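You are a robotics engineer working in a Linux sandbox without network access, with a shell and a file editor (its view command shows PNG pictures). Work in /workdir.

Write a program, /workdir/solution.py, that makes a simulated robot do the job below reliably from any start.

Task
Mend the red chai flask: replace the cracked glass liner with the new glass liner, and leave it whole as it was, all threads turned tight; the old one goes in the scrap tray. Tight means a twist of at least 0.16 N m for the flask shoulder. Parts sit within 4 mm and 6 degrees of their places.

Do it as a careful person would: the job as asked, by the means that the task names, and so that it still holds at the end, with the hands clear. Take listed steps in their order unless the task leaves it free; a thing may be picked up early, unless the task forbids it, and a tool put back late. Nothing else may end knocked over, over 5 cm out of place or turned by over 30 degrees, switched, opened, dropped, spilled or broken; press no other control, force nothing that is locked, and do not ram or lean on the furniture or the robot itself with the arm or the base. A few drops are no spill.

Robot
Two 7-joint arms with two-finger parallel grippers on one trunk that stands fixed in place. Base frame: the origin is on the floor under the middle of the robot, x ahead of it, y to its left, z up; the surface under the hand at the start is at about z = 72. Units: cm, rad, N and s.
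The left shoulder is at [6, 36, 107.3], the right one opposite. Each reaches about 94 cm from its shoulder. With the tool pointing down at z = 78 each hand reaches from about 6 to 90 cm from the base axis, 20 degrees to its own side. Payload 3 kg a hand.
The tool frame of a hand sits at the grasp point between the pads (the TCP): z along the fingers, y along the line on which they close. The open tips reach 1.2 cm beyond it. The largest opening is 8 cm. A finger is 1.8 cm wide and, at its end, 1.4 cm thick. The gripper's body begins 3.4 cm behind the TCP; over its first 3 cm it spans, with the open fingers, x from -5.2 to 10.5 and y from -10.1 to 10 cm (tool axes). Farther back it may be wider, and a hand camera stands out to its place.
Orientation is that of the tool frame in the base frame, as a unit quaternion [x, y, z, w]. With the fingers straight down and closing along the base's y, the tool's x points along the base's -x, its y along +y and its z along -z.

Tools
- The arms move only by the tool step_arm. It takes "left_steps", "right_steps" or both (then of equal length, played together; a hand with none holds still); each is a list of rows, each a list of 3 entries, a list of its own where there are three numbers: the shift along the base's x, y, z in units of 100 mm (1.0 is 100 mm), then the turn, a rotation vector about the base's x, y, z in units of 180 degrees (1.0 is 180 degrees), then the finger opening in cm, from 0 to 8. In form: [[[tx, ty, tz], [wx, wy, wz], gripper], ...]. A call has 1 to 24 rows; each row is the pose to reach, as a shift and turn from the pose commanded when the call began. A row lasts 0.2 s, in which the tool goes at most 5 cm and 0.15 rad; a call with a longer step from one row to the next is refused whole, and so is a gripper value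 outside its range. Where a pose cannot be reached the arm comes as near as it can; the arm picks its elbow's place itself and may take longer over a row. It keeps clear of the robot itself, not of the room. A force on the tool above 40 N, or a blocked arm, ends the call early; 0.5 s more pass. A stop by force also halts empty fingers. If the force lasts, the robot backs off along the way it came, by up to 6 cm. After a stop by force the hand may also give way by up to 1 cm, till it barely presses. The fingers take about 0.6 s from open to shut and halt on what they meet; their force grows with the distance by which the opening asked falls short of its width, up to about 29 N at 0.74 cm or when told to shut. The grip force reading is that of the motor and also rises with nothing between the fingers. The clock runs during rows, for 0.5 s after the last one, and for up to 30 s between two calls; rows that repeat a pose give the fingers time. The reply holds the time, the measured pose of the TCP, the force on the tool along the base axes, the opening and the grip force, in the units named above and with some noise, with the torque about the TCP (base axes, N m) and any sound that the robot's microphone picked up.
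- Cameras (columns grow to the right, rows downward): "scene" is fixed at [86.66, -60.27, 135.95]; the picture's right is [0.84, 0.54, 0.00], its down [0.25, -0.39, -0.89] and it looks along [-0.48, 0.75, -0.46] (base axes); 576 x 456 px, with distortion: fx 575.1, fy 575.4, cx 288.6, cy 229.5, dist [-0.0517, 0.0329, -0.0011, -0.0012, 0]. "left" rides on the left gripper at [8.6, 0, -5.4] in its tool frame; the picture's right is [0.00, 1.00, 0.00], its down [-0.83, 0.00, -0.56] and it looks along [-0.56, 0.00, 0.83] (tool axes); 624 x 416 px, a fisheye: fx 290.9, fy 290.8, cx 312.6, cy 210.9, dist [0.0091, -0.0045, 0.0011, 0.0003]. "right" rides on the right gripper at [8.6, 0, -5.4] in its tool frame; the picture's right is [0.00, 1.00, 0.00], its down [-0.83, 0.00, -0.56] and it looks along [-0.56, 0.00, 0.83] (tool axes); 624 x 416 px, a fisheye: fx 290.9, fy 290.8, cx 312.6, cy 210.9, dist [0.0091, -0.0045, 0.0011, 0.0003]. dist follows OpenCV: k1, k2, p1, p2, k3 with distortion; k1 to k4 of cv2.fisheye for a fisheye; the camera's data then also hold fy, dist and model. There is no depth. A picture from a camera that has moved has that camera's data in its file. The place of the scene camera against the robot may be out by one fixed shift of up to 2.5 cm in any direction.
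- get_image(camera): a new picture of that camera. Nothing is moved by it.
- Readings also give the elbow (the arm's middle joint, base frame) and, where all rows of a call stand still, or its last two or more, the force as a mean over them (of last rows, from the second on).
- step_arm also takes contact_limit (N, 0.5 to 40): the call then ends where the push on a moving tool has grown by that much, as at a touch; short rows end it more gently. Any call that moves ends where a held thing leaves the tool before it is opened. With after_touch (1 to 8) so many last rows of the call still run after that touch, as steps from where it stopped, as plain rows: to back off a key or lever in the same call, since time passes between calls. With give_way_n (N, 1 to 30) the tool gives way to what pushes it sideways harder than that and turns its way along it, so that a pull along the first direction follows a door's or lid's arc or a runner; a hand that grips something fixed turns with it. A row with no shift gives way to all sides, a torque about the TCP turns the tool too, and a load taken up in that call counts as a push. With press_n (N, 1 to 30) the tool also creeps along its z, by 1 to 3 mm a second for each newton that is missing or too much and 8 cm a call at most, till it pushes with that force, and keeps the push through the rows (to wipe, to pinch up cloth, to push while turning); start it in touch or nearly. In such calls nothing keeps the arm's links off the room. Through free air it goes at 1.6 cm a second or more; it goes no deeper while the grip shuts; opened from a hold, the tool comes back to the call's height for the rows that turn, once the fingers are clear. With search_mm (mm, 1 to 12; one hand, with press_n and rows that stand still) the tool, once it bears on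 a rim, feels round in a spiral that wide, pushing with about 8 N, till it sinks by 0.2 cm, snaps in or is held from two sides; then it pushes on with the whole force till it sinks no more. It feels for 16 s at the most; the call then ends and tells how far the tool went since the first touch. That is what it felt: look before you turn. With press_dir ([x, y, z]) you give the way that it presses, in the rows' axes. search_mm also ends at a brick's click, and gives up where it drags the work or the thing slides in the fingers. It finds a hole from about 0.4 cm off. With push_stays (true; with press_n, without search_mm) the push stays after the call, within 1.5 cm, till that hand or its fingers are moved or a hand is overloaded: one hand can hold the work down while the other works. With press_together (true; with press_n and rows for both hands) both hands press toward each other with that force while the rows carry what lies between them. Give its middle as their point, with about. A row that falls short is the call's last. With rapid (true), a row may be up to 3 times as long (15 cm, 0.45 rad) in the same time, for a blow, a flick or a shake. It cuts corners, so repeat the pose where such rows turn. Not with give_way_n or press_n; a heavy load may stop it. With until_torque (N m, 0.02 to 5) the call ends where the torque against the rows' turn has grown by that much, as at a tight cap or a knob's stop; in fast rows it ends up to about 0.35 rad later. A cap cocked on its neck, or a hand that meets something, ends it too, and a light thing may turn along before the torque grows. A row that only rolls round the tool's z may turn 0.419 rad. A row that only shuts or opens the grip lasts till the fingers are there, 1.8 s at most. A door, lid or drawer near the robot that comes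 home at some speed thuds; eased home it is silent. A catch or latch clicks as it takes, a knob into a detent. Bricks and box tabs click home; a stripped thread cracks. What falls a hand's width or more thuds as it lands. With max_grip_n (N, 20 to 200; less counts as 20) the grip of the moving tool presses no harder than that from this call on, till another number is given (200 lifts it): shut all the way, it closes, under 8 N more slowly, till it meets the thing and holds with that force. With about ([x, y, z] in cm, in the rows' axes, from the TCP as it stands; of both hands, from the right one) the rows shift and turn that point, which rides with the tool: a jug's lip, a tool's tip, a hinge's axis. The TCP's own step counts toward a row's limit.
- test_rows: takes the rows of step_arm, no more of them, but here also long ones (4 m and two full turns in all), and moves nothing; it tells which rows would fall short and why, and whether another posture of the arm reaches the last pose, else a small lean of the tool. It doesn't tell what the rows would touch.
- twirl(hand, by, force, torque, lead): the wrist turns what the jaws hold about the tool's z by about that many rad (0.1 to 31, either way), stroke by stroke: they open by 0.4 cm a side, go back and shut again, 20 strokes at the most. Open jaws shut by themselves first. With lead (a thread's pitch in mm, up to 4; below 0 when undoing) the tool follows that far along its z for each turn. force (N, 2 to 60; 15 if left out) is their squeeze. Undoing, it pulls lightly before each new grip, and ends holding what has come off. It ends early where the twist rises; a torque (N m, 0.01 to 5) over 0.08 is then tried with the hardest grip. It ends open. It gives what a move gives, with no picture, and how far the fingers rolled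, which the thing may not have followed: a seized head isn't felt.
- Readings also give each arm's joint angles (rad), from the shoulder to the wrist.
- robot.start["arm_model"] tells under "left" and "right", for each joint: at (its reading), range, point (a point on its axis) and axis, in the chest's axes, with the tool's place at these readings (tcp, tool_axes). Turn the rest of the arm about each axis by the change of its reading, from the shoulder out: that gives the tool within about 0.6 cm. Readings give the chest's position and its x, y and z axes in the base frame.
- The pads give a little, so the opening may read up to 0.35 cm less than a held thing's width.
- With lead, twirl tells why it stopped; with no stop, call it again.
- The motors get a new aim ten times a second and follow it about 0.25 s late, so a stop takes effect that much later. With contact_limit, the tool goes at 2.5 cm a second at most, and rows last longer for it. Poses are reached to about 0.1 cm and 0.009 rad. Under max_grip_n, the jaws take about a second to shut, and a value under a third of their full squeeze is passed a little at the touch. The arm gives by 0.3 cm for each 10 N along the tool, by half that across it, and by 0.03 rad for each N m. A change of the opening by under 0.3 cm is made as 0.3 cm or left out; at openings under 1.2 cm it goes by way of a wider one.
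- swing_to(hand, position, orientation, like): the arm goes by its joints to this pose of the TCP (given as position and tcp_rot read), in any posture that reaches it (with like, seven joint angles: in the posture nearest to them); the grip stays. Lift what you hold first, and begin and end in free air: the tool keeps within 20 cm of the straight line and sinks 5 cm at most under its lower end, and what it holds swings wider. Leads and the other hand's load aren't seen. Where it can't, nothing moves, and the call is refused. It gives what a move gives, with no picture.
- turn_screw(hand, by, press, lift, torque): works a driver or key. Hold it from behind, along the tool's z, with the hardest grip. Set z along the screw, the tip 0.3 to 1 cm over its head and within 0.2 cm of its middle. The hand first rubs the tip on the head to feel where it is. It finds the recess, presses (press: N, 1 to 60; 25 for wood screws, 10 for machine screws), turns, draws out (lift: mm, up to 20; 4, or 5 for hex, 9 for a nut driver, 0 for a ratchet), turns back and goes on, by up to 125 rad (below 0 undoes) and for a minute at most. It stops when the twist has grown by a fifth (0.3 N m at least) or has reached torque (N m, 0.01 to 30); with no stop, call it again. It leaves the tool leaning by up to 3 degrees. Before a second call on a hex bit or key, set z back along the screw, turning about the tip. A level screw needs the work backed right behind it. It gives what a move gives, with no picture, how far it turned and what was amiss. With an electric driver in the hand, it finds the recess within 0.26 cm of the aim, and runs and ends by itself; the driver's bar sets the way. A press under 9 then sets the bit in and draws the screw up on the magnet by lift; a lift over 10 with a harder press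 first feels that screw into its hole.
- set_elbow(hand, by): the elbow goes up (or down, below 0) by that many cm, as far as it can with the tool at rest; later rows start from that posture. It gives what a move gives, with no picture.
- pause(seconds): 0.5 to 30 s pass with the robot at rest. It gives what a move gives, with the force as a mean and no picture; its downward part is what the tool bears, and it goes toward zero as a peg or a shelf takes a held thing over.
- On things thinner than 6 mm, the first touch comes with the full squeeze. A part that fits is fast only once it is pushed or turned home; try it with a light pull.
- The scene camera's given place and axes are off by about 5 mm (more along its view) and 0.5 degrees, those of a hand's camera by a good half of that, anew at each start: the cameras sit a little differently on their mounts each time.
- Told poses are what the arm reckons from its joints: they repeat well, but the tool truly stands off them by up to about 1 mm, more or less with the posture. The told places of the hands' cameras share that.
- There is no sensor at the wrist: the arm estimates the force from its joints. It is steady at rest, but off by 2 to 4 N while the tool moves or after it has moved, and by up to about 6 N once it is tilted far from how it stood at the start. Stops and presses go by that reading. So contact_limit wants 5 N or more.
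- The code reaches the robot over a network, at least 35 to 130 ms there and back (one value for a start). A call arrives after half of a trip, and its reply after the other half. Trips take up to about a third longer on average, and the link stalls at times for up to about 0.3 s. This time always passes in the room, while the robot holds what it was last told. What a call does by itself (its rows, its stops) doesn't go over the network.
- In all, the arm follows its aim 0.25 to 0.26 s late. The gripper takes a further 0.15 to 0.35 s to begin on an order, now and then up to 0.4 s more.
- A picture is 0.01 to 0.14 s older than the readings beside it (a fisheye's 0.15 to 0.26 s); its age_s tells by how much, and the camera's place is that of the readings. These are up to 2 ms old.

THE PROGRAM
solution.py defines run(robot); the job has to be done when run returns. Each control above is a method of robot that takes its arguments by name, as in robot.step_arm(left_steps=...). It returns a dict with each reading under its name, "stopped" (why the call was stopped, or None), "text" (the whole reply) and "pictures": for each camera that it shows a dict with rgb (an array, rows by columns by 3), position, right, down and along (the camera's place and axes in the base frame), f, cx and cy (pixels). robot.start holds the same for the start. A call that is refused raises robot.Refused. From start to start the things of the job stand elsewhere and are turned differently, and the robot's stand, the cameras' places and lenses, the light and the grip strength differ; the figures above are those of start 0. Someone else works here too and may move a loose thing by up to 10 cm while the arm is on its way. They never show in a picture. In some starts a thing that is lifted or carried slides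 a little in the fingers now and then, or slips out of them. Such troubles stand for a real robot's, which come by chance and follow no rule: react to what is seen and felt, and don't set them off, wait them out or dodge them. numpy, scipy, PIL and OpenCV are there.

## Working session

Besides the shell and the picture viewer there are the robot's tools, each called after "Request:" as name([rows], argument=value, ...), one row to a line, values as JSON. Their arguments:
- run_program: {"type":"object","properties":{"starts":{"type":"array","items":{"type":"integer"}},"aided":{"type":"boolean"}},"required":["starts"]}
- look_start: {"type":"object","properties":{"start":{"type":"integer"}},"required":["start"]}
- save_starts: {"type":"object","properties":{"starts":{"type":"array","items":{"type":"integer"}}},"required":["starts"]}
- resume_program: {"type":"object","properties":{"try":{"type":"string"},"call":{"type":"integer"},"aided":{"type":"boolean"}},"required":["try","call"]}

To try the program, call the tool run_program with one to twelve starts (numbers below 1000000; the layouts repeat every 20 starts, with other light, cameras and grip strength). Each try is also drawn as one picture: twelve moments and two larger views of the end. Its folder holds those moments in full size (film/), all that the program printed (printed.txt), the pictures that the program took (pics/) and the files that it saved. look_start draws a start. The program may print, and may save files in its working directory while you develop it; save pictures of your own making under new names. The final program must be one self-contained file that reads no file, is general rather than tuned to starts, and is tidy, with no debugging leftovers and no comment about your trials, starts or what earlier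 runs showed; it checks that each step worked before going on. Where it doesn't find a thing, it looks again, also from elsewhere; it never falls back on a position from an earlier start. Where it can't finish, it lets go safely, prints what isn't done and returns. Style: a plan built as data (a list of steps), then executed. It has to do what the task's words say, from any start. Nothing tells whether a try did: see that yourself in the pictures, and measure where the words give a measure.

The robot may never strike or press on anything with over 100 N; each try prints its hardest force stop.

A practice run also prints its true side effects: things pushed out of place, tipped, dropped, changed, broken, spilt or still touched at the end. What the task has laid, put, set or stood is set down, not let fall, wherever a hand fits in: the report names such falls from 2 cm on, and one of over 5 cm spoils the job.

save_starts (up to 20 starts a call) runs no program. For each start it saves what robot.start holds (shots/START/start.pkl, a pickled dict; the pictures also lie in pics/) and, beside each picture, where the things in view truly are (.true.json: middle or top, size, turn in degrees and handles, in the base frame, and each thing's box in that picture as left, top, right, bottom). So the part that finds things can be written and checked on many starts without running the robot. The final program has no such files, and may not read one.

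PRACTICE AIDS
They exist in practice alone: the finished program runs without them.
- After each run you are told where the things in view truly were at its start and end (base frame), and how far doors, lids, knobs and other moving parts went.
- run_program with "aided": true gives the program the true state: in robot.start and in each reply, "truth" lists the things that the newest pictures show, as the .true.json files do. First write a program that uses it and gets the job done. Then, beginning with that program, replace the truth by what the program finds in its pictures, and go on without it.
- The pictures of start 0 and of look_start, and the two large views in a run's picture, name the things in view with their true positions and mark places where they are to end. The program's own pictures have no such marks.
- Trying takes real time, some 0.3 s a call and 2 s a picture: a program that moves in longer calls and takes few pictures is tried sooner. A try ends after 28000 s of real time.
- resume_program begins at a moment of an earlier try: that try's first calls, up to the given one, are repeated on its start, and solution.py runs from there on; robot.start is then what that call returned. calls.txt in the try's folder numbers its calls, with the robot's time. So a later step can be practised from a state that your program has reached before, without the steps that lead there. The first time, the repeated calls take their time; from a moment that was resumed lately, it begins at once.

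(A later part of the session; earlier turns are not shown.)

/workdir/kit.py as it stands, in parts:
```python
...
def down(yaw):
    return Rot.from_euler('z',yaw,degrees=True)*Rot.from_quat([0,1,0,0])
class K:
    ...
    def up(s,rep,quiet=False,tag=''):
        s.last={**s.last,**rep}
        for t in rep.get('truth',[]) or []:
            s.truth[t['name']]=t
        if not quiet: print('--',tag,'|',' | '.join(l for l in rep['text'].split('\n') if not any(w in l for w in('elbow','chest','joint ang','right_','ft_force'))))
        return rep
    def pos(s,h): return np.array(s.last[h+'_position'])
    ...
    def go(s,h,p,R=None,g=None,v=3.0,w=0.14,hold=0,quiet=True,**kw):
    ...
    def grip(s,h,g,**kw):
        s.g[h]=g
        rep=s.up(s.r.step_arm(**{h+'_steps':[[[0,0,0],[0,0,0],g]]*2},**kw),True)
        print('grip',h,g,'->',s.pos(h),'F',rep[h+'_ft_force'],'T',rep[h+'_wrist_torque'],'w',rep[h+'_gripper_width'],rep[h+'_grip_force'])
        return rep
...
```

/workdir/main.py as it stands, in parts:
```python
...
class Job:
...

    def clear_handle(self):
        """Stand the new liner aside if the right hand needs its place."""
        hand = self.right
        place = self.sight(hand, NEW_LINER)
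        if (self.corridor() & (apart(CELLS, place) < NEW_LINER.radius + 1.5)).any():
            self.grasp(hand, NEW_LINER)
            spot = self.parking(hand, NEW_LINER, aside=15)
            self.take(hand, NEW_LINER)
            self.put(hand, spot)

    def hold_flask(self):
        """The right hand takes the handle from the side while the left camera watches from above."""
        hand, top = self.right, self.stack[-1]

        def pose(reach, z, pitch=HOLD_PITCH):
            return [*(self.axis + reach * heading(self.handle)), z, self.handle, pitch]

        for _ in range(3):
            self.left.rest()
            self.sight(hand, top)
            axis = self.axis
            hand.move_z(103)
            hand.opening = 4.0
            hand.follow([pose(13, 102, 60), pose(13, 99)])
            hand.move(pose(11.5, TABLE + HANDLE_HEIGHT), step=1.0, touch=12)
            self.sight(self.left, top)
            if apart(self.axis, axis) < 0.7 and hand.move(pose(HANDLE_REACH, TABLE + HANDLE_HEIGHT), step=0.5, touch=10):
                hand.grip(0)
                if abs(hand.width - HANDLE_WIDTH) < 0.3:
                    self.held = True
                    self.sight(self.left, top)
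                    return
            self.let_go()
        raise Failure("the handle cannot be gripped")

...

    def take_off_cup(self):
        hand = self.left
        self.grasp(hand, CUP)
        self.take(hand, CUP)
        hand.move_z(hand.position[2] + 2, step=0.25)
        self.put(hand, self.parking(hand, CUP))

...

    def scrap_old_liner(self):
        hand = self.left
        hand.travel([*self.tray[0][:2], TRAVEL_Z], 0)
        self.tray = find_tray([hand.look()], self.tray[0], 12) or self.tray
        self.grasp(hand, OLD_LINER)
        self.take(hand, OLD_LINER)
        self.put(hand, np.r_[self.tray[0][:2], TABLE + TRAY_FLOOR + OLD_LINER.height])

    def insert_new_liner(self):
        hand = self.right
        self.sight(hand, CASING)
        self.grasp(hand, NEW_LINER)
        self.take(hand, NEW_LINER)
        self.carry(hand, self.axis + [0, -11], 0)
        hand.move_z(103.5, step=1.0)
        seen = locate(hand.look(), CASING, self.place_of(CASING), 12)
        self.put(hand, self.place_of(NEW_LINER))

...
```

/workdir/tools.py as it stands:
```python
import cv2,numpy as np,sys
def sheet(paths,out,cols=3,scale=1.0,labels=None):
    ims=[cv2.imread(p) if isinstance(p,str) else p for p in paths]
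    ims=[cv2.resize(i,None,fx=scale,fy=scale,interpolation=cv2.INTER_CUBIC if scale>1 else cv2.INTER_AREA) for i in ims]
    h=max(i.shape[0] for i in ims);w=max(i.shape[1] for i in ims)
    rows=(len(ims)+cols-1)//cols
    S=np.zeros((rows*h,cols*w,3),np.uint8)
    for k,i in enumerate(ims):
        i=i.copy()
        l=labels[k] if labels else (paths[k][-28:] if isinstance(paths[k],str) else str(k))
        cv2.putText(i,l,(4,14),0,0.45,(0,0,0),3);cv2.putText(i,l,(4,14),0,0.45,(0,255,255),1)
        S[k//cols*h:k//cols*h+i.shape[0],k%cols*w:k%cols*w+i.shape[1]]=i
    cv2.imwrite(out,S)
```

```bash
cd /workdir && cut -c1-190 runs/015_start33/log.txt | sed -e 's/insert_new_liner/ins/;s/take_off_/off_/;s/clear_handle/clr/;s/hold_flask/hold/;s/scrap_old_liner/scrap/' | grep -v "survey"
```

```text
 12   22.2    locate cup [49.31 2.73 94.70] err [-0.19 -0.27 0.00] sup 0.62
 14   26.0    locate cup [49.71 2.86 94.70] err [0.21 -0.14 0.00] sup 0.69
 16   29.7    locate cup [49.59 3.24 94.70] err [0.09 0.24 0.00] sup 0.89
 19   37.6    locate cup [49.69 3.25 94.70] err [0.19 0.25 0.00] sup 0.63
 21   41.4    locate cup [49.76 2.96 94.70] err [0.26 -0.04 0.00] sup 0.66
 23   45.2    locate cup [49.44 2.84 94.70] err [-0.06 -0.16 0.00] sup 0.66
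 25   58.8 clr/sight r  [38.94 -7.26 98.50] w 7.99 0.0 F [0 2 1]   
 26   59.8 clr/sight r  [38.97 -7.38 97.50] w 7.99 0.1 F [-1 1 0]   
 27   59.8    locate new liner [39.06 -7.31 89.20] err [-0.04 -0.01 0.00] sup 0.63
 28   61.1 clr/grasp r  [38.98 -7.39 97.51] w 7.99 0.0 F [-1 1 0]   
 29   62.1 clr/grasp/sight r  [39.07 -7.35 97.50] w 7.99 0.1 F [-0 1 0]   
 30   62.1    locate new liner [39.04 -7.31 89.20] err [-0.06 -0.01 0.00] sup 0.65
 31   63.8 clr/grasp r  [39.05 -7.26 92.16] w 7.99 0.1 F [-1 0 -0]   
 32   63.8    locate new liner [39.13 -7.25 89.20] err [0.03 0.05 0.00] sup 0.59
 33   66.2 clr/grasp r  [39.15 -7.30 88.93] w 7.99 0.1 F [0 1 0] {'contact_limit': 9}  
 34   67.8 clr/grasp r  [39.13 -7.28 88.34] w 7.99 0.0 F [0 1 -1] {'contact_limit': 7}  
 35   67.8    locate new liner [39.09 -7.27 89.20] err [-0.01 0.03 0.00] sup 0.59
 36   69.6 clr/grasp r  [39.09 -7.28 88.41] w 3.53 43.6 F [-0 1 2]   
 37   71.2 clr/put/carry r  [39.10 -7.19 89.86] w 3.53 44.2 F [0 1 -3]   
 38   75.8 clr/put/carry r  [38.46 -44.55 89.95] w 3.53 44.4 F [-1 0 -2]   
 39   75.8       T new glass liner [39.1, -7.3, 80.6] -> [38.5, -44.6, 82.2] yaw 109.0 tilt 0
 40   77.1 clr/put/lower r  [38.53 -44.52 89.31] w 3.53 43.7 F [-1 0 -2] {'contact_limit': 10}  
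 41   80.6 clr/put/lower r  [38.52 -44.40 88.40] w 3.53 44.0 F [-0 -1 0] {'contact_limit': 7} STOP stopped in row 15 (right hand): the force on the tool changed by as much as was as
 42   82.2 clr/put r  [38.47 -44.44 88.40] w 7.99 0.2 F [-0 -0 0]   
 43   83.6 clr/put/sight r  [38.46 -44.54 97.47] w 7.99 0.0 F [0 1 0]   
 44   83.6       T new glass liner [38.5, -44.6, 82.2] -> [38.5, -44.4, 80.6] yaw 109.0 tilt 0
 44   83.6    locate new liner [38.44 -44.40 89.20] err [-0.06 0.00 0.00] sup 0.58
 45   84.9 hold l  [44.02 36.03 108.02] w 7.99 0.1 F [-1 2 1]   
 46   85.9 hold/sight r  [38.54 -44.50 98.54] w 7.99 0.1 F [-0 1 -0]   
 47   89.8 hold/sight r  [49.55 3.02 102.94] w 7.99 0.1 F [0 1 0]   
 48   89.8    locate cup [49.47 2.95 94.70] err [-0.03 -0.05 0.00] sup 0.75
 49   91.1 hold r  [49.51 2.97 103.09] w 7.99 0.1 F [-0 1 0]   
 50   96.1 hold r  [49.33 -10.01 99.01] w 3.99 0.0 F [-2 0 1]   
 51  104.6 hold r  [49.21 -8.58 79.31] w 3.99 0.1 F [-2 -0 2] {'contact_limit': 12}  
 52  107.6 hold/sight l  [49.55 2.98 102.96] w 7.99 0.1 F [1 2 -3]   
 53  107.6    locate cup [49.56 3.11 94.70] err [0.06 0.11 0.00] sup 0.79
 54  110.6 hold r  [49.44 -3.62 79.29] w 3.99 0.1 F [-2 -1 2] {'contact_limit': 10}  
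 55  112.0 hold r  [49.43 -3.63 79.28] w 1.12 44.4 F [-2 -1 2]   
 56  113.0 hold/sight l  [49.50 3.11 103.02] w 7.99 0.1 F [0 1 -1]   
 57  113.0    locate cup [49.57 3.03 94.70] err [0.07 0.03 0.00] sup 0.84
 58  114.2 off_cup/grasp l  [49.49 3.09 103.02] w 7.99 0.2 F [0 0 -2]   
 59  115.3 off_cup/grasp/sight l  [49.61 3.01 103.00] w 7.99 0.0 F [0 2 -2]   
 60  115.3    locate cup [49.56 3.03 94.70] err [0.06 0.03 0.00] sup 0.81
 61  116.9 off_cup/grasp l  [49.52 3.02 97.70] w 7.99 0.1 F [-1 2 -1]   
 62  116.9    locate cup [49.64 3.06 94.70] err [0.14 0.06 0.00] sup 0.90
 63  119.9 off_cup/grasp l  [49.67 3.08 92.84] w 7.99 0.1 F [0 1 -2] {'contact_limit': 9}  
 64  121.5 off_cup/grasp l  [49.66 3.08 92.26] w 7.99 0.1 F [1 1 -2] {'contact_limit': 7}  
 65  121.5    locate cup None err None sup 0.00
 66  123.8 off_cup/grasp l  [49.63 3.03 92.29] w 6.17 43.7 F [1 0 -0]   
 67  126.4 off_cup l  [49.63 3.10 94.26] w 6.17 44.1 F [0 1 -1]   ['heard: pop']
 68  128.4 off_cup/put/carry l  [49.71 3.06 98.37] w 6.2 43.8 F [0 3 -0]   
 69  131.8 off_cup/put/carry l  [65.47 21.58 98.37] w 6.2 43.8 F [-2 2 -2]   
 70  131.8       T red flask cup [49.5, 3.0, 91.8] -> [65.3, 21.6, 97.9] yaw -89.0 tilt 0
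 71  137.3 off_cup/put/lower l  [65.48 21.48 86.73] w 6.2 44.0 F [1 1 -0] {'contact_limit': 10}  
 72  142.1 off_cup/put/lower l  [65.52 21.53 76.53] w 6.2 43.8 F [1 2 -2] {'contact_limit': 10}  
 73  146.0 off_cup/put/lower l  [65.52 21.47 75.47] w 6.2 43.2 F [0 3 -1] {'contact_limit': 7} STOP stopped in row 16 (left hand): the force on the tool changed by as much as was asked;
 74  147.6 off_cup/put l  [65.52 21.46 75.47] w 7.99 0.1 F [0 3 -1]   
 75  149.2 off_cup/put/sight l  [65.43 21.48 86.20] w 7.99 0.1 F [-1 4 -2]   
 76  149.2       T red flask cup [65.3, 21.6, 97.9] -> [65.4, 21.5, 74.9] yaw -89.0 tilt 0
 76  149.2    locate cup [65.39 21.58 77.90] err [-0.01 0.08 -0.00] sup 0.71
 77  150.4 off_shoulder/grasp l  [65.44 21.47 86.18] w 7.99 0.0 F [-1 4 -2]   
 78  152.1 off_shoulder/grasp/sight l  [65.38 21.47 98.55] w 7.99 0.0 F [-0 1 -1]   
 79  154.2 off_shoulder/grasp/sight l  [49.63 3.03 100.27] w 7.99 0.0 F [-0 1 -1]   
 80  154.2    locate shoulder [49.47 3.00 92.00] err [-0.03 0.00 0.00] sup 0.82
 81  155.7 off_shoulder/grasp l  [49.42 3.01 96.92] w 7.99 0.0 F [-0 2 -1]   
 82  155.7    locate shoulder [49.57 3.01 92.00] err [0.07 0.01 0.00] sup 0.83
 83  159.1 off_shoulder/grasp l  [49.60 3.03 91.38] w 7.99 0.1 F [0 2 -1] {'contact_limit': 9}  
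 84  160.7 off_shoulder/grasp l  [49.59 3.05 90.84] w 7.99 0.0 F [-1 3 -1] {'contact_limit': 7}  
 85  160.7    locate shoulder [49.61 3.08 92.00] err [0.11 0.08 0.00] sup 0.63
 86  162.8 off_shoulder/grasp l  [49.60 3.01 90.86] w 5.45 44.0 F [-1 0 -1]   
 87  224.2 off_shoulder l twirl [49.46 3.05 92.29] w 5.48 21.7 F [-0 2 -4] {'by': -16, 'force': 25, 'lead': -4} STOP it has come off its thread and is still held ['fingers rolled: -13.6
 88  225.7 off_shoulder l  [49.46 3.05 92.27] w 5.45 43.4 F [-0 1 -4]   
 89  228.3 off_shoulder l  [49.43 3.06 93.53] w 5.45 43.8 F [-2 3 -1] {'contact_limit': 10}  
 90  230.0 off_shoulder/put/carry l  [49.45 3.01 97.50] w 5.45 43.5 F [1 1 -3]   
 91  234.2 off_shoulder/put/carry l  [77.47 21.56 97.48] w 5.45 43.8 F [-0 4 -3]   
 92  234.2       T flask stopper [49.5, 3.0, 92.3] -> [77.5, 21.6, 98.8] yaw -89.0 tilt 1
 92  234.2       T flask shoulder [49.5, 3.0, 88.3] -> [77.5, 21.5, 94.8] yaw -89.0 tilt 1
 93  239.7 off_shoulder/put/lower l  [77.52 21.50 85.90] w 5.45 43.5 F [-0 1 -1] {'contact_limit': 10}  
 94  243.1 off_shoulder/put/lower l  [77.52 21.47 79.39] w 5.45 43.4 F [-2 1 -3] {'contact_limit': 10}  
 95  246.7 off_shoulder/put/lower l  [77.50 21.47 78.37] w 5.45 43.0 F [0 2 0] {'contact_limit': 7} STOP stopped in row 15 (left hand): the force on the tool changed by as much as was a
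 96  248.1 off_shoulder/put l  [77.50 21.47 78.37] w 7.95 0.1 F [0 2 -0]   
 97  249.5 off_shoulder/put/sight l  [77.46 21.55 87.65] w 7.95 0.1 F [0 3 0]   
 98  249.5       T flask stopper [77.5, 21.6, 98.8] -> [77.5, 21.5, 79.6] yaw -89.0 tilt 0
 98  249.5       T flask shoulder [77.5, 21.5, 94.8] -> [77.5, 21.5, 75.7] yaw -90.0 tilt 0
 98  249.5    locate shoulder [77.49 21.56 79.40] err [-0.01 0.06 0.00] sup 0.83
 99  250.8 off_ring/grasp l  [77.48 21.53 87.65] w 7.95 0.1 F [-0 3 0]   
100  252.3 off_ring/grasp/sight l  [77.43 21.59 98.47] w 7.95 0.1 F [-1 3 -3]   
101  255.1 off_ring/grasp/sight l  [49.45 2.99 98.55] w 7.95 0.0 F [1 1 -2]   
102  255.1    locate seal ring [49.46 3.16 90.20] err [-0.04 0.06 0.00] sup 0.83
103  256.8 off_ring/grasp l  [49.48 3.12 93.17] w 7.95 0.0 F [1 1 -1]   
104  256.8    locate seal ring [49.47 3.17 90.20] err [-0.03 0.07 0.00] sup 0.73
105  258.8 off_ring/grasp l  [49.50 3.18 90.72] w 7.95 0.1 F [-1 2 -0] {'contact_limit': 9}  
106  260.4 off_ring/grasp l  [49.51 3.20 90.21] w 7.95 0.2 F [0 2 -1] {'contact_limit': 7}  
107  260.4    locate seal ring [49.51 3.23 90.20] err [0.01 0.13 0.00] sup 0.66
108  262.9 off_ring/grasp l  [49.52 3.21 90.21] w 4.46 26.7 F [0 2 -1]   
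109  264.1 off_ring/put/carry l  [49.49 3.18 92.13] w 4.46 26.2 F [-0 1 -1]   
110  267.5 off_ring/put/carry l  [65.35 21.61 92.05] w 4.46 26.9 F [-1 3 -3]   
111  267.5       T seal ring [49.5, 3.1, 89.5] -> [65.3, 21.6, 91.4] yaw -89.0 tilt 0
112  273.0 off_ring/put/lower l  [65.40 21.57 80.47] w 4.46 26.3 F [-1 4 -2] {'contact_limit': 10}  
113  273.8 off_ring/put/lower l  [65.40 21.56 80.25] w 4.46 26.2 F [0 1 -0] {'contact_limit': 10}  
114  277.5 off_ring/put/lower l  [65.49 21.54 79.21] w 4.46 26.3 F [-1 1 1] {'contact_limit': 7} STOP stopped in row 16 (left hand): the force on the tool changed by as much as was aske
115  279.1 off_ring/put l  [65.41 21.57 79.25] w 7.99 0.1 F [0 1 -1]   
116  280.5 off_ring/put/sight l  [65.35 21.58 87.47] w 7.99 0.0 F [-0 1 -2]   
117  280.5       T seal ring [65.3, 21.6, 91.4] -> [65.4, 21.6, 78.6] yaw -89.0 tilt 0
117  280.5    locate seal ring [65.30 21.65 79.20] err [-0.10 0.05 -0.00] sup 0.94
118  282.4 scrap l  [65.42 21.58 98.43] w 7.99 0.1 F [0 3 -1]   
119  284.6 scrap l  [44.25 17.90 98.53] w 7.99 0.1 F [1 0 -1]   
121  286.3 scrap/grasp l  [44.29 17.91 98.53] w 7.99 0.1 F [1 0 -1]   
122  288.1 scrap/grasp/sight l  [49.46 3.16 98.51] w 7.99 0.1 F [1 1 -0]   
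123  289.1 scrap/grasp/sight l  [49.45 3.13 98.14] w 7.99 0.0 F [-1 1 -2]   
124  289.1    locate cracked liner [49.51 3.17 89.80] err [0.01 0.07 -0.00] sup 0.83
125  290.7 scrap/grasp l  [49.47 3.16 92.78] w 7.99 0.1 F [0 2 -3]   
126  290.7    locate cracked liner [49.53 3.19 89.80] err [0.03 0.09 -0.00] sup 0.93
127  293.1 scrap/grasp l  [49.57 3.23 89.49] w 7.99 0.1 F [1 0 1] {'contact_limit': 9}  
128  294.7 scrap/grasp l  [49.49 3.17 88.99] w 7.99 0.1 F [0 2 -1] {'contact_limit': 7}  
129  294.7    locate cracked liner [49.69 3.19 89.80] err [0.19 0.09 -0.00] sup 1.02
130  296.3 scrap/grasp l  [49.51 3.16 89.03] w 3.7 44.1 F [0 2 0]   
131  300.1 scrap/put/carry l  [49.50 3.16 103.40] w 3.7 43.6 F [-1 1 -2]   
132  302.5 scrap/put/carry l  [44.11 17.93 103.40] w 3.7 43.9 F [-1 1 -3]   
133  302.5       T cracked glass liner [49.5, 3.1, 81.2] -> [44.1, 17.9, 95.6] yaw -89.0 tilt 0
134  308.0 scrap/put/lower l  [44.11 17.89 91.92] w 3.7 43.6 F [-0 2 -2] {'contact_limit': 10}  
135  309.6 scrap/put/lower l  [44.07 17.90 89.87] w 3.7 43.7 F [0 2 -3] {'contact_limit': 10}  
136  313.2 scrap/put/lower l  [44.15 17.89 88.84] w 3.7 43.6 F [-1 2 -0] {'contact_limit': 7} STOP stopped in row 15 (left hand): the force on the tool changed by as much as was as
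137  314.8 scrap/put l  [44.16 17.89 88.83] w 7.99 0.0 F [0 2 -2]   
138  316.2 scrap/put/sight l  [44.07 17.93 97.92] w 7.99 0.1 F [2 1 -1]   
139  316.2       T cracked glass liner [44.1, 17.9, 95.6] -> [44.0, 17.9, 81.0] yaw -89.0 tilt 0
139  316.2    locate cracked liner [43.97 17.94 89.60] err [-0.03 0.04 0.00] sup 0.76
140  318.5 let_go l  [43.98 36.00 107.96] w 7.99 0.0 F [0 1 -0]   
141  319.9 let_go r  [49.43 -3.59 79.29] w 4.03 0.0 F [-3 0 2]   
142  321.5 let_go r  [49.33 -8.60 79.31] w 4.03 0.1 F [-2 0 2]   
143  326.9 let_go r  [49.36 -8.61 102.74] w 4.03 0.1 F [-0 1 0]   
144  328.2 let_go r  [49.32 -8.61 103.04] w 4.03 0.1 F [-1 1 2]   
145  331.2 ins/sight r  [49.49 3.20 98.43] w 4.03 0.0 F [-1 2 1]   
146  332.4 ins/sight r  [49.55 3.20 94.25] w 4.03 0.1 F [-0 0 1]   
147  332.4    locate casing [49.42 3.02 86.00] err [-0.08 0.02 0.00] sup 0.61
148  334.1 ins/grasp r  [49.53 3.21 94.29] w 7.99 0.1 F [-1 1 1]   
149  335.3 ins/grasp/sight r  [49.53 3.15 98.50] w 7.99 0.1 F [-0 2 1]   
150  339.1 ins/grasp/sight r  [38.43 -44.41 98.52] w 7.99 0.1 F [0 2 2]   
151  340.1 ins/grasp/sight r  [38.45 -44.41 97.56] w 7.99 0.0 F [0 1 2]   
152  340.1    locate new liner [38.45 -44.39 89.20] err [-0.05 0.01 0.00] sup 0.61
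153  341.8 ins/grasp r  [38.45 -44.37 92.10] w 7.99 0.0 F [-1 2 1]   
154  341.8    locate new liner [38.56 -44.37 89.20] err [0.06 0.03 0.00] sup 0.57
155  344.2 ins/grasp r  [38.57 -44.33 88.93] w 7.99 0.0 F [1 2 2] {'contact_limit': 9}  
156  345.8 ins/grasp r  [38.62 -44.42 88.41] w 7.99 0.0 F [0 1 1] {'contact_limit': 7}  
157  345.8    locate new liner None err None sup 0.00
158  347.2 ins/grasp r  [38.67 -44.51 88.47] w 3.53 44.1 F [-1 1 2]  STOP stopped in row 1 (right hand): the force on the tool passed its limit at 40 N (the reading 
159  350.6 ins/carry r  [38.64 -44.46 101.43] w 3.53 43.5 F [0 2 -1]   
160  355.3 ins/carry r  [49.45 -7.98 101.44] w 3.53 44.3 F [1 1 -1]   
161  356.7 ins r  [49.46 -7.95 103.47] w 3.53 44.0 F [1 1 -1]   
162  356.7       T new glass liner [38.5, -44.4, 80.6] -> [49.3, -8.0, 95.6] yaw 108.0 tilt 0
162  356.7    locate casing [49.39 3.11 86.00] err [-0.11 0.11 0.00] sup 0.54
163  358.0 ins/put/carry r  [49.47 -7.95 103.47] w 3.53 43.6 F [1 1 -1]   
164  360.0 ins/put/carry r  [49.41 2.98 103.41] w 3.53 44.1 F [-0 0 -1]   
165  360.0       T new glass liner [49.3, -8.0, 95.6] -> [49.3, 3.0, 95.5] yaw 108.0 tilt 0
166  365.5 ins/put/lower r  [49.43 3.00 91.75] w 3.53 44.1 F [-1 2 -0] {'contact_limit': 10}  
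167  366.9 ins/put/lower r  [49.40 3.06 90.03] w 3.53 43.9 F [-2 0 -1] {'contact_limit': 10}  
168  370.6 ins/put/lower r  [49.48 3.01 89.07] w 3.53 43.9 F [-1 1 1] {'contact_limit': 7} STOP stopped in row 16 (right hand): the force on the tool changed by as much as was a
169  372.2 ins/put r  [49.44 2.98 89.07] w 7.95 0.1 F [-1 1 0]   
170  373.6 ins/put/sight r  [49.40 3.02 98.07] w 7.95 0.1 F [-0 1 2]   
171  373.6       T new glass liner [49.3, 3.0, 95.5] -> [49.4, 3.0, 81.2] yaw 108.0 tilt 0
171  373.6    locate new liner [49.28 3.00 89.80] err [-0.12 -0.00 -0.00] sup 0.75
172  375.0 hold l  [43.98 35.98 107.95] w 7.99 0.1 F [-0 2 -2]   
173  376.0 hold/sight r  [49.26 3.04 98.16] w 7.95 0.0 F [-1 2 2]   
174  376.0    locate new liner [49.30 3.01 89.80] err [-0.10 0.01 -0.00] sup 0.76
175  377.5 hold r  [49.29 2.99 102.97] w 7.95 0.0 F [0 1 0]   
176  382.5 hold r  [49.08 -9.94 99.04] w 4.03 0.0 F [-2 0 2]   
177  391.1 hold r  [49.06 -8.51 79.28] w 4.03 0.0 F [-2 -2 2] {'contact_limit': 12}  
178  393.9 hold/sight l  [49.25 3.02 98.56] w 7.99 0.1 F [-2 2 -2]   
179  394.9 hold/sight l  [49.39 3.06 98.09] w 7.99 0.0 F [-0 0 -0]   
180  394.9    locate new liner [49.48 3.05 89.80] err [0.08 0.05 0.00] sup 0.81
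181  398.0 hold r  [49.42 -3.76 79.29] w 4.03 0.2 F [-2 -0 3] {'contact_limit': 10}  
182  399.6 hold r  [49.41 -3.77 79.29] w 1.12 44.0 F [-2 -1 3]   
183  400.6 hold/sight l  [49.44 3.03 98.09] w 7.99 0.0 F [-0 1 -2]   
184  400.6    locate new liner [49.45 3.12 89.80] err [0.05 0.12 -0.00] sup 0.79
185  401.9 put_on_ring/grasp l  [49.44 3.03 98.11] w 7.99 0.1 F [-0 1 -2]   
186  404.3 put_on_ring/grasp/sight l  [65.34 21.66 98.53] w 7.99 0.1 F [-2 2 -2]   
187  406.1 put_on_ring/grasp/sight l  [65.28 21.65 87.44] w 7.99 0.1 F [0 2 -1]   
188  406.1    locate seal ring [65.39 21.70 79.20] err [-0.01 0.10 -0.00] sup 0.93
189  407.8 put_on_ring/grasp l  [65.36 21.69 82.22] w 7.99 0.0 F [-1 2 -1]   
190  407.8    locate seal ring [65.49 21.76 79.20] err [0.09 0.16 -0.00] sup 0.75
191  410.0 put_on_ring/grasp l  [65.51 21.72 79.68] w 7.99 0.0 F [-0 2 0] {'contact_limit': 9}  
192  411.6 put_on_ring/grasp l  [65.46 21.81 79.25] w 7.99 0.1 F [1 0 -0] {'contact_limit': 7}  
193  411.6    locate seal ring [65.44 21.73 79.20] err [0.04 0.13 -0.00] sup 0.70
194  413.3 put_on_ring/grasp l  [65.47 21.80 79.28] w 4.06 2.3 F [0 0 0]   
195  416.7 put_on_ring/put/carry l  [65.51 21.83 92.06] w 3.99 0.0 F [0 2 0]   ['heard: thud']
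196  420.1 put_on_ring/put/carry l  [49.43 3.11 92.06] w 3.99 0.1 F [-0 3 1]   
197  420.1       T seal ring [65.4, 21.6, 78.6] -> [65.5, 22.1, 78.6] yaw -74.0 tilt 0
198  421.4 put_on_ring/put/lower l  [49.43 3.06 91.19] w 3.99 0.0 F [-2 3 -0] {'contact_limit': 10}  
199  425.0 put_on_ring/put/lower l  [49.49 3.16 89.86] w 3.99 0.1 F [-1 -1 -2] {'contact_limit': 7}  
200  426.4 put_on_ring/put l  [49.49 3.16 89.86] w 7.99 0.1 F [-1 -1 -2]   
201  427.8 put_on_ring/put/sight l  [49.40 3.16 98.42] w 7.99 0.1 F [0 2 -2]   
202  427.8    locate seal ring None err None sup 0.00
203  430.3 put_on_ring/put/sight l  [47.98 5.70 99.59] w 7.99 0.0 F [-1 2 -1]   
204  430.3    locate seal ring None err None sup 0.00
205  433.0 put_on_ring/put/sight l  [47.95 0.43 100.47] w 7.99 0.0 F [0 2 -1]   
206  433.0    locate seal ring None err None sup 0.00
207  436.9 put_on_ring/put/sight l  [52.45 3.21 101.49] w 7.99 0.0 F [-0 1 -2]   
208  436.9    locate seal ring None err None sup 0.00
209  439.4 put_on_ring/put/sight l  [47.95 5.75 102.52] w 7.99 0.0 F [-0 2 -1]   
210  439.4    locate seal ring None err None sup 0.00
211  442.0 put_on_ring/put/sight l  [47.98 0.50 103.47] w 7.99 0.1 F [-1 2 -1]   
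212  442.0    locate seal ring None err None sup 0.00
```

View /workdir/runs/015_start33/film.png

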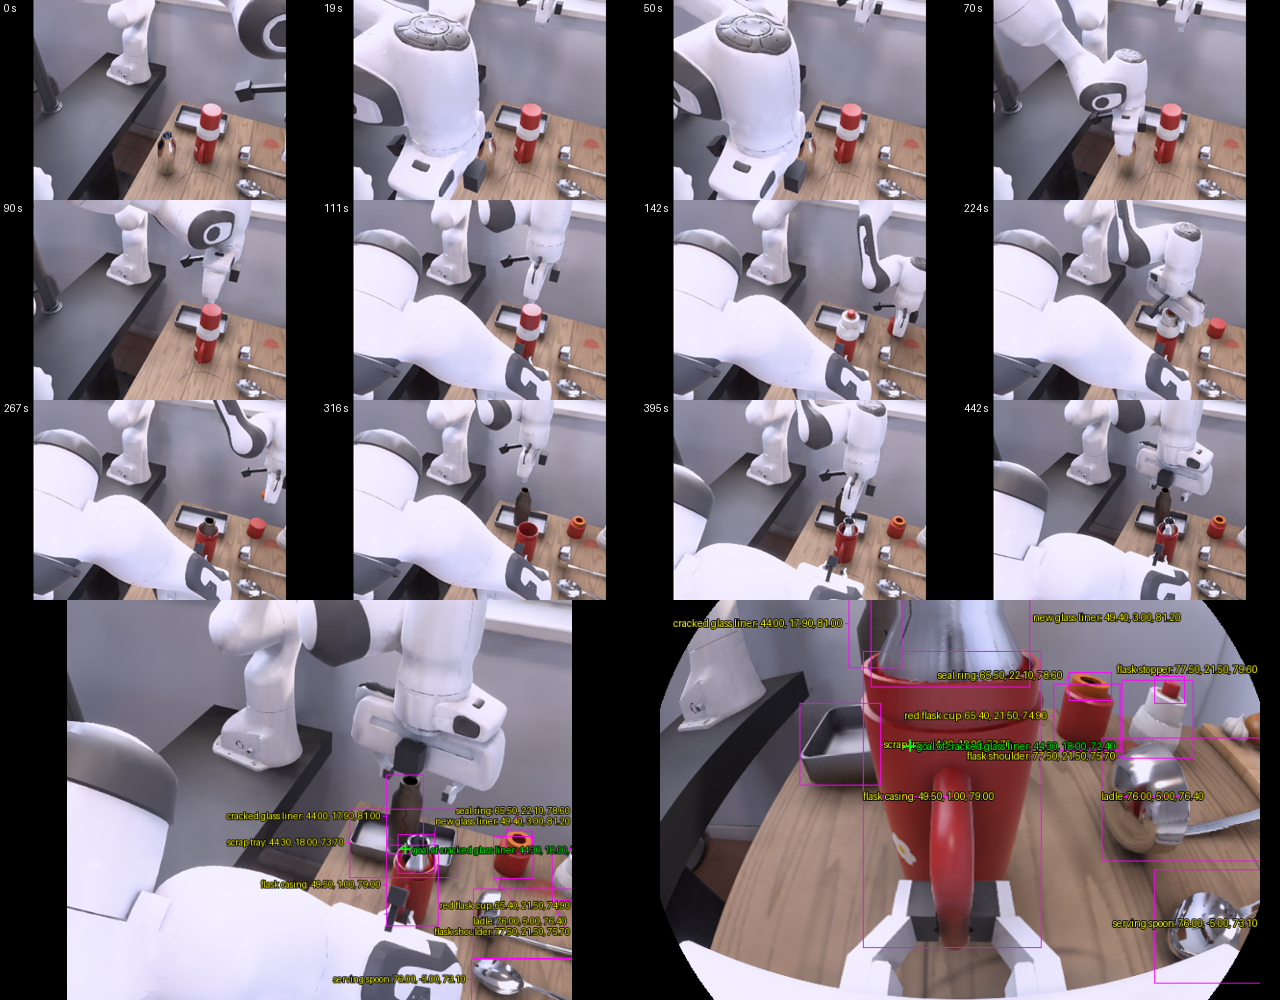

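```bash
cd /workdir && cat > e11.py <<'EOF'
def run(robot):
    k=K(robot); k.g={'left':8,'right':0}
    p=k.pos('left')
    def ring():
        rep=k.up(k.r.get_image(camera='left'),True)
        print('    ',[(t['centre'],t['size'],t['yaw'],t['tilt']) for t in rep['truth'] if t['name'] in('seal ring',)])
    for g in (5.0,4.4,4.1,3.8,3.5,3.2,2.9):
        k.grip('left',g)
    ring()
    k.grip('left',6)
    k.grip('left',3.6)
    for dz in (1,3,6,9,12):
        k.go('left',p+[0,0,dz],v=1)
    ring()
    c=[49.42,3.02]
    k.go('left',[*c,92],v=2)
    k.go('left',[*c,89.9],v=0.1,contact_limit=7)
    ring()
    k.grip('left',6)
    ring()
    k.go('left',[*c,98],v=2,g=8)
    ring()
EOF
cat kit.py e11.py | sed "s/print('STOPPED',rep\['stopped'\],.*); break/print('STOPPED',rep['stopped'][:80]); break/" > solution.py
```

```text
(no output)
```

Request:
resume_program(try="015_start33", call=193, aided=true)

```text
start 33: the program ran to its end; ended at 439 s after 23 calls; force stops 1, the hardest at 40 N; side effects: cf casing is still touched; picture: runs/016_start33/film.png
truly, at the start (base frame, cm): new glass liner middle [39.1, -7.3, 80.6], turned 124.0 degrees; flask shoulder middle [49.5, 3.0, 88.3], turned -90.0 degrees; red flask cup middle [49.5, 3.0, 91.8], turned -90.0 degrees; scrap top [44.3, 18.0, 72.4], turned -86.0 degrees; kitchen scale tare button middle [63.9, -26.0, 73.9], slid to -0.0 (shut 0.0, open 0.2); kitchen scale middle [72.5, -20.5, 72.9], turned -90.0 degrees; serving spoon middle [76.0, -5.0, 73.1], turned 180.0 degrees; groundnut bowl middle [67.5, -40.0, 75.4], turned 180.0 degrees; flask casing middle [49.5, 1.0, 79.0], turned -90.0 degrees
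truly, at the end (base frame, cm): new glass liner middle [48.6, 2.4, 81.8], turned 104.0 degrees; seal ring middle [58.3, 12.0, 72.6], turned 118.0 degrees; flask stopper middle [77.5, 21.5, 79.6], turned -89.0 degrees; flask shoulder middle [77.5, 21.5, 75.7], turned -90.0 degrees; red flask cup middle [65.4, 21.5, 74.9], turned -89.0 degrees; cracked glass liner middle [44.0, 17.9, 81.0], turned -89.0 degrees; flask casing middle [48.8, 0.6, 79.3], turned -83.0 degrees; ladle middle [76.0, 5.0, 76.4], turned 180.0 degrees; serving spoon middle [76.0, -5.0, 73.1], turned 180.0 degrees; scrap tray middle [44.3, 18.0, 73.7], turned -86.0 degrees; kitchen scale tare button middle [63.9, -26.0, 73.9], slid to -0.0 (shut 0.0, open 0.2); kitchen scale middle [72.5, -20.5, 72.9], turned -90.0 degrees; groundnut bowl middle [67.5, -40.0, 75.4], turned 180.0 degrees; pestle middle [87.5, -22.0, 73.9], turned -85.0 degrees
truly, parts that move: kitchen scale tare button slides from 0 (shut) to 2 (open) mm: -0 at the start, -0 to -0 on the way, -0 at the end
grip left 5.0 -> [65.46 21.81 79.25] F [0.6, 0.1, -0.6] T [0.12, 0.09, 0.05] w 5.02 0.1
grip left 4.4 -> [65.46 21.81 79.25] F [0.6, 0.0, -0.5] T [0.13, 0.09, 0.05] w 4.39 0.1
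grip left 4.1 -> [65.46 21.81 79.26] F [0.7, 0.0, -0.6] T [0.13, 0.09, 0.06] w 3.99 2.4
grip left 3.8 -> [65.46 21.81 79.26] F [0.6, 0.1, -0.6] T [0.13, 0.1, 0.05] w 3.73 2.5
grip left 3.5 -> [65.46 21.8  79.23] F [0.0, 0.1, 0.0] T [0.14, 0.06, 0.04] w 3.37 2.6
grip left 3.2 -> [65.45 21.8  79.23] F [0.2, 0.0, -0.3] T [0.14, 0.05, 0.04] w 3.17 3.0
grip left 2.9 -> [65.45 21.8  79.23] F [0.3, 0.0, -0.5] T [0.14, 0.06, 0.04] w 2.81 5.8
     [([65.4, 21.8, 78.6], [4.5, 4.3, 1.3], -89.0, 0)]
grip left 6 -> [65.45 21.8  79.23] F [0.3, 0.0, -0.4] T [0.14, 0.05, 0.04] w 6.01 0.1
grip left 3.6 -> [65.45 21.8  79.23] F [0.1, 0.0, 0.0] T [0.16, 0.07, 0.04] w 3.66 3.3
go left [65.46 21.82 80.25] -> [65.45 21.82 80.28] F [-1.2, 0.1, -2.4] T [0.1, -0.17, -0.19] w 3.63 0.6 ['stops so far: 1, the hardest at 40 N']
go left [65.46 21.82 82.25] -> [65.46 21.82 82.18] F [-0.1, 0.2, -0.5] T [-0.05, -0.09, -0.05] w 3.63 1.2 ['stops so far: 1, the hardest at 40 N']
go left [65.46 21.82 85.25] -> [65.47 21.82 85.32] F [-2.0, 0.5, -1.4] T [0.02, -0.24, -0.09] w 3.63 1.3 ['stops so far: 1, the hardest at 40 N']
go left [65.46 21.82 88.25] -> [65.45 21.83 88.22] F [0.9, 2.3, 0.2] T [-0.18, 0.02, -0.1] w 3.63 1.6 ['stops so far: 1, the hardest at 40 N']
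go left [65.46 21.82 91.25] -> [65.43 21.81 91.23] F [1.3, 2.7, -2.0] T [-0.28, 0.16, -0.1] w 3.63 1.4 ['stops so far: 1, the hardest at 40 N']
     [([65.4, 21.8, 89.7], [4.5, 4.3, 1.3], -89.0, 0)]
STOPPED stopped in row 13 (left hand): the held thing left the tool; the commanded pose 
go left [49.42  3.02 92.  ] -> [49.5   3.16 92.08] F [1.1, 3.2, -0.9] T [0.0, 0.28, -0.19] w 3.63 1.5 ['stops so far: 1, the hardest at 40 N']
STOPPED stopped in row 7 (left hand): the force on the tool changed by as much as was as
go left [49.42  3.02 89.9 ] -> [49.54  3.12 91.79] F [0.4, 3.2, -0.9] T [-0.17, 0.04, -0.19] w 3.6 0.9 ['stops so far: 1, the hardest at 40 N']
     [([50.7, 3.2, 90.0], [4.5, 4.3, 1.3], -74.0, 24)]
grip left 6 -> [49.52  3.1  91.79] F [-0.6, 1.1, -0.6] T [-0.15, 0.0, -0.18] w 6.01 0.1
     [([58.3, 12.0, 72.6], [4.5, 4.3, 1.3], 118.0, 180)]
go left [49.42  3.02 98.  ] -> [49.38  3.03 98.09] F [-0.7, 0.7, -0.2] T [-0.08, -0.02, 0.08] w 7.99 0.1 ['stops so far: 1, the hardest at 40 N']
     [([58.3, 12.0, 72.6], [4.5, 4.3, 1.3], 118.0, 180)]
```

```bash
cd /workdir && cat > e11.py <<'EOF'
def run(robot):
    import io,contextlib
    k=K(robot); k.g={'left':8,'right':0}
    def q(f,*a,**kw):
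        with contextlib.redirect_stdout(io.StringIO()): return f(*a,**kw)
    def go(p,**kw): return q(k.go,'left',p,down(0),**kw)
    def grip(g):
        r=q(k.grip,'left',g); return r['left_gripper_width'],r['left_grip_force'],r['stopped']
    def ring(tag):
        rep=k.up(k.r.get_image(camera='left'),True)
        t=k.truth['seal ring']; print('  ',tag,k.pos('left'),k.last['left_gripper_width'],k.last['left_grip_force'],t['centre'],t['yaw'],t['tilt']); return t
    cup=[65.4,21.6]
    for off,sq in (((0,0),2.5),((0.2,0),2.5),((0,0.2),2.5),((-0.35,0),2.3),((0,-0.35),2.3),((0.5,0),2.5)):
        print('offset',off,'grip',grip(sq))
        go([*cup,93],v=1);t=ring('lifted')
        d=np.array(t['centre'][:2])-k.pos('left')[:2]
        c=np.array([49.4,3.0])+off-d
        go([*c,93],v=2)
        go([*c,90],v=0.1,contact_limit=7);ring('touch')
        grip(4.8);grip(8)
        go([*c,95],v=2);t=ring('after')
        if abs(t['centre'][2]-89.55)>0.2 or t['tilt']>3: break
        go([*t['centre'][:2],90.1],v=1);print('   take',grip(4.05))
        go([*t['centre'][:2],93],v=1);go([*cup,93],v=2);go([*cup,80.2],v=2);ring('carried')
        go([*cup,78.9],v=0.1,contact_limit=7);grip(8);t=ring('parked')
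        go([*t['centre'][:2],79.25])
EOF
cat kit.py e11.py > solution.py
```

```text
(no output)
```

Request:
resume_program(try="015_start33", call=193, aided=true)

```text
start 33: the program ran to its end; ended at 462 s after 30 calls; force stops 1, the hardest at 40 N; side effects: cf casing is still touched; picture: runs/017_start33/film.png
truly, at the start (base frame, cm): new glass liner middle [39.1, -7.3, 80.6], turned 124.0 degrees; flask shoulder middle [49.5, 3.0, 88.3], turned -90.0 degrees; red flask cup middle [49.5, 3.0, 91.8], turned -90.0 degrees; scrap top [44.3, 18.0, 72.4], turned -86.0 degrees; kitchen scale tare button middle [63.9, -26.0, 73.9], slid to -0.0 (shut 0.0, open 0.2); kitchen scale middle [72.5, -20.5, 72.9], turned -90.0 degrees; serving spoon middle [76.0, -5.0, 73.1], turned 180.0 degrees; groundnut bowl middle [67.5, -40.0, 75.4], turned 180.0 degrees; flask casing middle [49.5, 1.0, 79.0], turned -90.0 degrees
truly, at the end (base frame, cm): new glass liner middle [49.4, 2.9, 81.2], turned 107.0 degrees; seal ring middle [49.9, 2.9, 89.9], turned -98.0 degrees; flask stopper middle [77.5, 21.5, 79.6], turned -89.0 degrees; flask shoulder middle [77.5, 21.5, 75.7], turned -90.0 degrees; red flask cup middle [65.7, 22.8, 74.9], turned -97.0 degrees; cracked glass liner middle [44.0, 17.9, 81.0], turned -89.0 degrees; flask casing middle [49.4, 1.0, 79.0], turned -90.0 degrees; ladle middle [76.0, 5.0, 76.4], turned 180.0 degrees; serving spoon middle [76.0, -5.0, 73.1], turned 180.0 degrees; scrap tray middle [44.3, 18.0, 73.7], turned -86.0 degrees; kitchen scale middle [72.5, -20.5, 72.9], turned -90.0 degrees; groundnut bowl middle [67.5, -40.0, 75.4], turned 180.0 degrees; pestle middle [87.5, -22.0, 73.9], turned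 -85.0 degrees
truly, parts that move: kitchen scale tare button slides from 0 (shut) to 2 (open) mm: -0 at the start, -0 to -0 on the way, -0 at the end
offset (0, 0) grip (2.64, 7.9, None)
   lifted [65.41 21.58 92.94] 2.64 7.6 [65.4, 21.6, 92.2] -89.0 1
   touch [49.46  2.97 91.2 ] 2.64 8.3 [49.4, 3.0, 90.5] -89.0 0
   after [49.33  2.94 94.97] 7.99 0.0 [49.4, 3.0, 89.6] -91.0 0
   take (4.46, 26.3, None)
   carried [65.41 21.6  80.25] 4.46 26.1 [65.4, 21.6, 79.6] -91.0 0
   parked [65.46 21.61 79.06] 7.99 0.0 [65.5, 23.3, 79.1] -92.0 13
offset (0.2, 0) grip (2.64, 8.0, 'stopped in row 2 (left hand): the force on the tool passed its limit at 40 N (the readings are from after the stop); the commanded pose is now the measured one')
   lifted [65.4  21.53 93.02] 2.64 7.4 [65.4, 21.5, 92.4] -96.0 0
   touch [49.64  3.   91.15] 2.64 7.9 [49.6, 3.0, 90.4] -97.0 0
   after [49.59  3.04 94.99] 7.99 0.2 [49.9, 2.9, 89.9] -98.0 21
```

```bash
cd /workdir && tail -3 runs/017_start33/calls.txt && cat > e12.py <<'EOF'
def run(robot):
    import io,contextlib
    k=K(robot); k.g={'left':8,'right':0}
    def q(f,*a,**kw):
        with contextlib.redirect_stdout(io.StringIO()): return f(*a,**kw)
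    def go(p,yaw=0,**kw): return q(k.go,'left',p,down(yaw),**kw)
    def grip(g):
        r=q(k.grip,'left',g); return r['left_gripper_width'],r['left_grip_force'],r['stopped']
    def ring(tag):
        rep=k.up(k.r.get_image(camera='left'),True)
        t=k.truth['seal ring']; print('  ',tag,k.pos('left'),k.last['left_gripper_width'],k.last['left_grip_force'],t['centre'],t['yaw'],t['tilt']); return t
    ring('start');k.r.get_image(camera='right')
    c=[49.4,2.95]
    go([*c,95],-90);go([*c,90.0],-90,v=1);ring('around')
    for g in (5.6,5.0,4.6,4.2):
        grip(g);ring('pinch %.1f'%g)
    grip(6);ring('open')
EOF
cat kit.py e12.py > solution.py
```

```text
221 460.9 s step_arm
222 461.9 s step_arm
223 462.0 s get_image
```

Request:
resume_program(try="017_start33", call=223, aided=true)

```text
start 33: the program ran to its end; ended at 474 s after 15 calls; force stops 1, the hardest at 40 N; side effects: cf casing is still touched; picture: runs/018_start33/film.png
truly, at the start (base frame, cm): new glass liner middle [39.1, -7.3, 80.6], turned 124.0 degrees; flask shoulder middle [49.5, 3.0, 88.3], turned -90.0 degrees; red flask cup middle [49.5, 3.0, 91.8], turned -90.0 degrees; scrap top [44.3, 18.0, 72.4], turned -86.0 degrees; kitchen scale tare button middle [63.9, -26.0, 73.9], slid to -0.0 (shut 0.0, open 0.2); kitchen scale middle [72.5, -20.5, 72.9], turned -90.0 degrees; serving spoon middle [76.0, -5.0, 73.1], turned 180.0 degrees; groundnut bowl middle [67.5, -40.0, 75.4], turned 180.0 degrees; flask casing middle [49.5, 1.0, 79.0], turned -90.0 degrees
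truly, at the end (base frame, cm): new glass liner middle [49.6, 2.9, 81.2], turned 107.0 degrees; seal ring middle [50.1, 2.8, 89.9], turned -98.0 degrees; flask stopper middle [77.5, 21.5, 79.6], turned -89.0 degrees; flask shoulder middle [77.5, 21.5, 75.7], turned -90.0 degrees; red flask cup middle [65.7, 22.8, 74.9], turned -97.0 degrees; cracked glass liner middle [44.0, 17.9, 81.0], turned -89.0 degrees; flask casing middle [49.4, 1.0, 79.0], turned -90.0 degrees; ladle middle [76.0, 5.0, 76.4], turned 180.0 degrees; serving spoon middle [76.0, -5.0, 73.1], turned 180.0 degrees; scrap tray middle [44.3, 18.0, 73.7], turned -86.0 degrees; kitchen scale middle [72.5, -20.5, 72.9], turned -90.0 degrees; groundnut bowl middle [67.5, -40.0, 75.4], turned 180.0 degrees; pestle middle [87.5, -22.0, 73.9], turned -85.0 degrees
truly, parts that move: kitchen scale tare button slides from 0 (shut) to 2 (open) mm: -0 at the start, -0 to -0 on the way, -0 at the end
   start [49.57  3.05 94.99] 7.99 0.0 [49.9, 2.9, 89.9] -98.0 21
   around [49.46  2.97 89.97] 7.99 0.1 [49.9, 2.9, 89.9] -98.0 21
   pinch 5.6 [49.46  2.97 89.98] 5.61 0.0 [49.9, 2.9, 89.9] -98.0 21
   pinch 5.0 [49.48  2.97 89.98] 5.02 0.3 [49.7, 2.9, 90.1] -97.0 26
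   pinch 4.6 [49.5   2.98 89.98] 4.62 0.7 [49.6, 2.8, 90.3] -95.0 31
   pinch 4.2 [49.43  2.95 89.97] 4.52 13.0 [49.6, 2.7, 90.4] -93.0 34
   open [49.43  2.95 89.97] 6.01 0.1 [50.1, 2.8, 89.9] -98.0 25
```

```bash
cd /workdir && ls runs/018_start33/pics runs/017_start33/pics runs/016_start33/pics | grep png | tr '\n' ' '; python3 -c "
from tools import *
import glob
a=sorted(glob.glob('runs/017_start33/pics/*left.png'));b=sorted(glob.glob('runs/018_start33/pics/*left.png'));c=sorted(glob.glob('runs/016_start33/pics/*left.png'))
P=[p for p in a if int(p.split('/')[-1][:3])>193]+[p for p in b if int(p.split('/')[-1][:3])>223][1:5]
ims=[cv2.imread(p)[110:400,192:432] for p in P]
sheet(ims,'tmp/a.png',6,1.3,[p[5:8]+p[-13:-9] for p in P])
"
```

```text
227_left.png 236_left.png 244_left.png 247_left.png 249_left.png 252_left.png 228_left.png 231_left.png 234_left.png 238_left.png 245_left.png 248_left.png 252_left.png 256_left.png 260_left.png 261_left.png 262_left.png 263_right.png 266_left.png 268_left.png 270_left.png 272_left.png 274_left.png 276_left.png 
```

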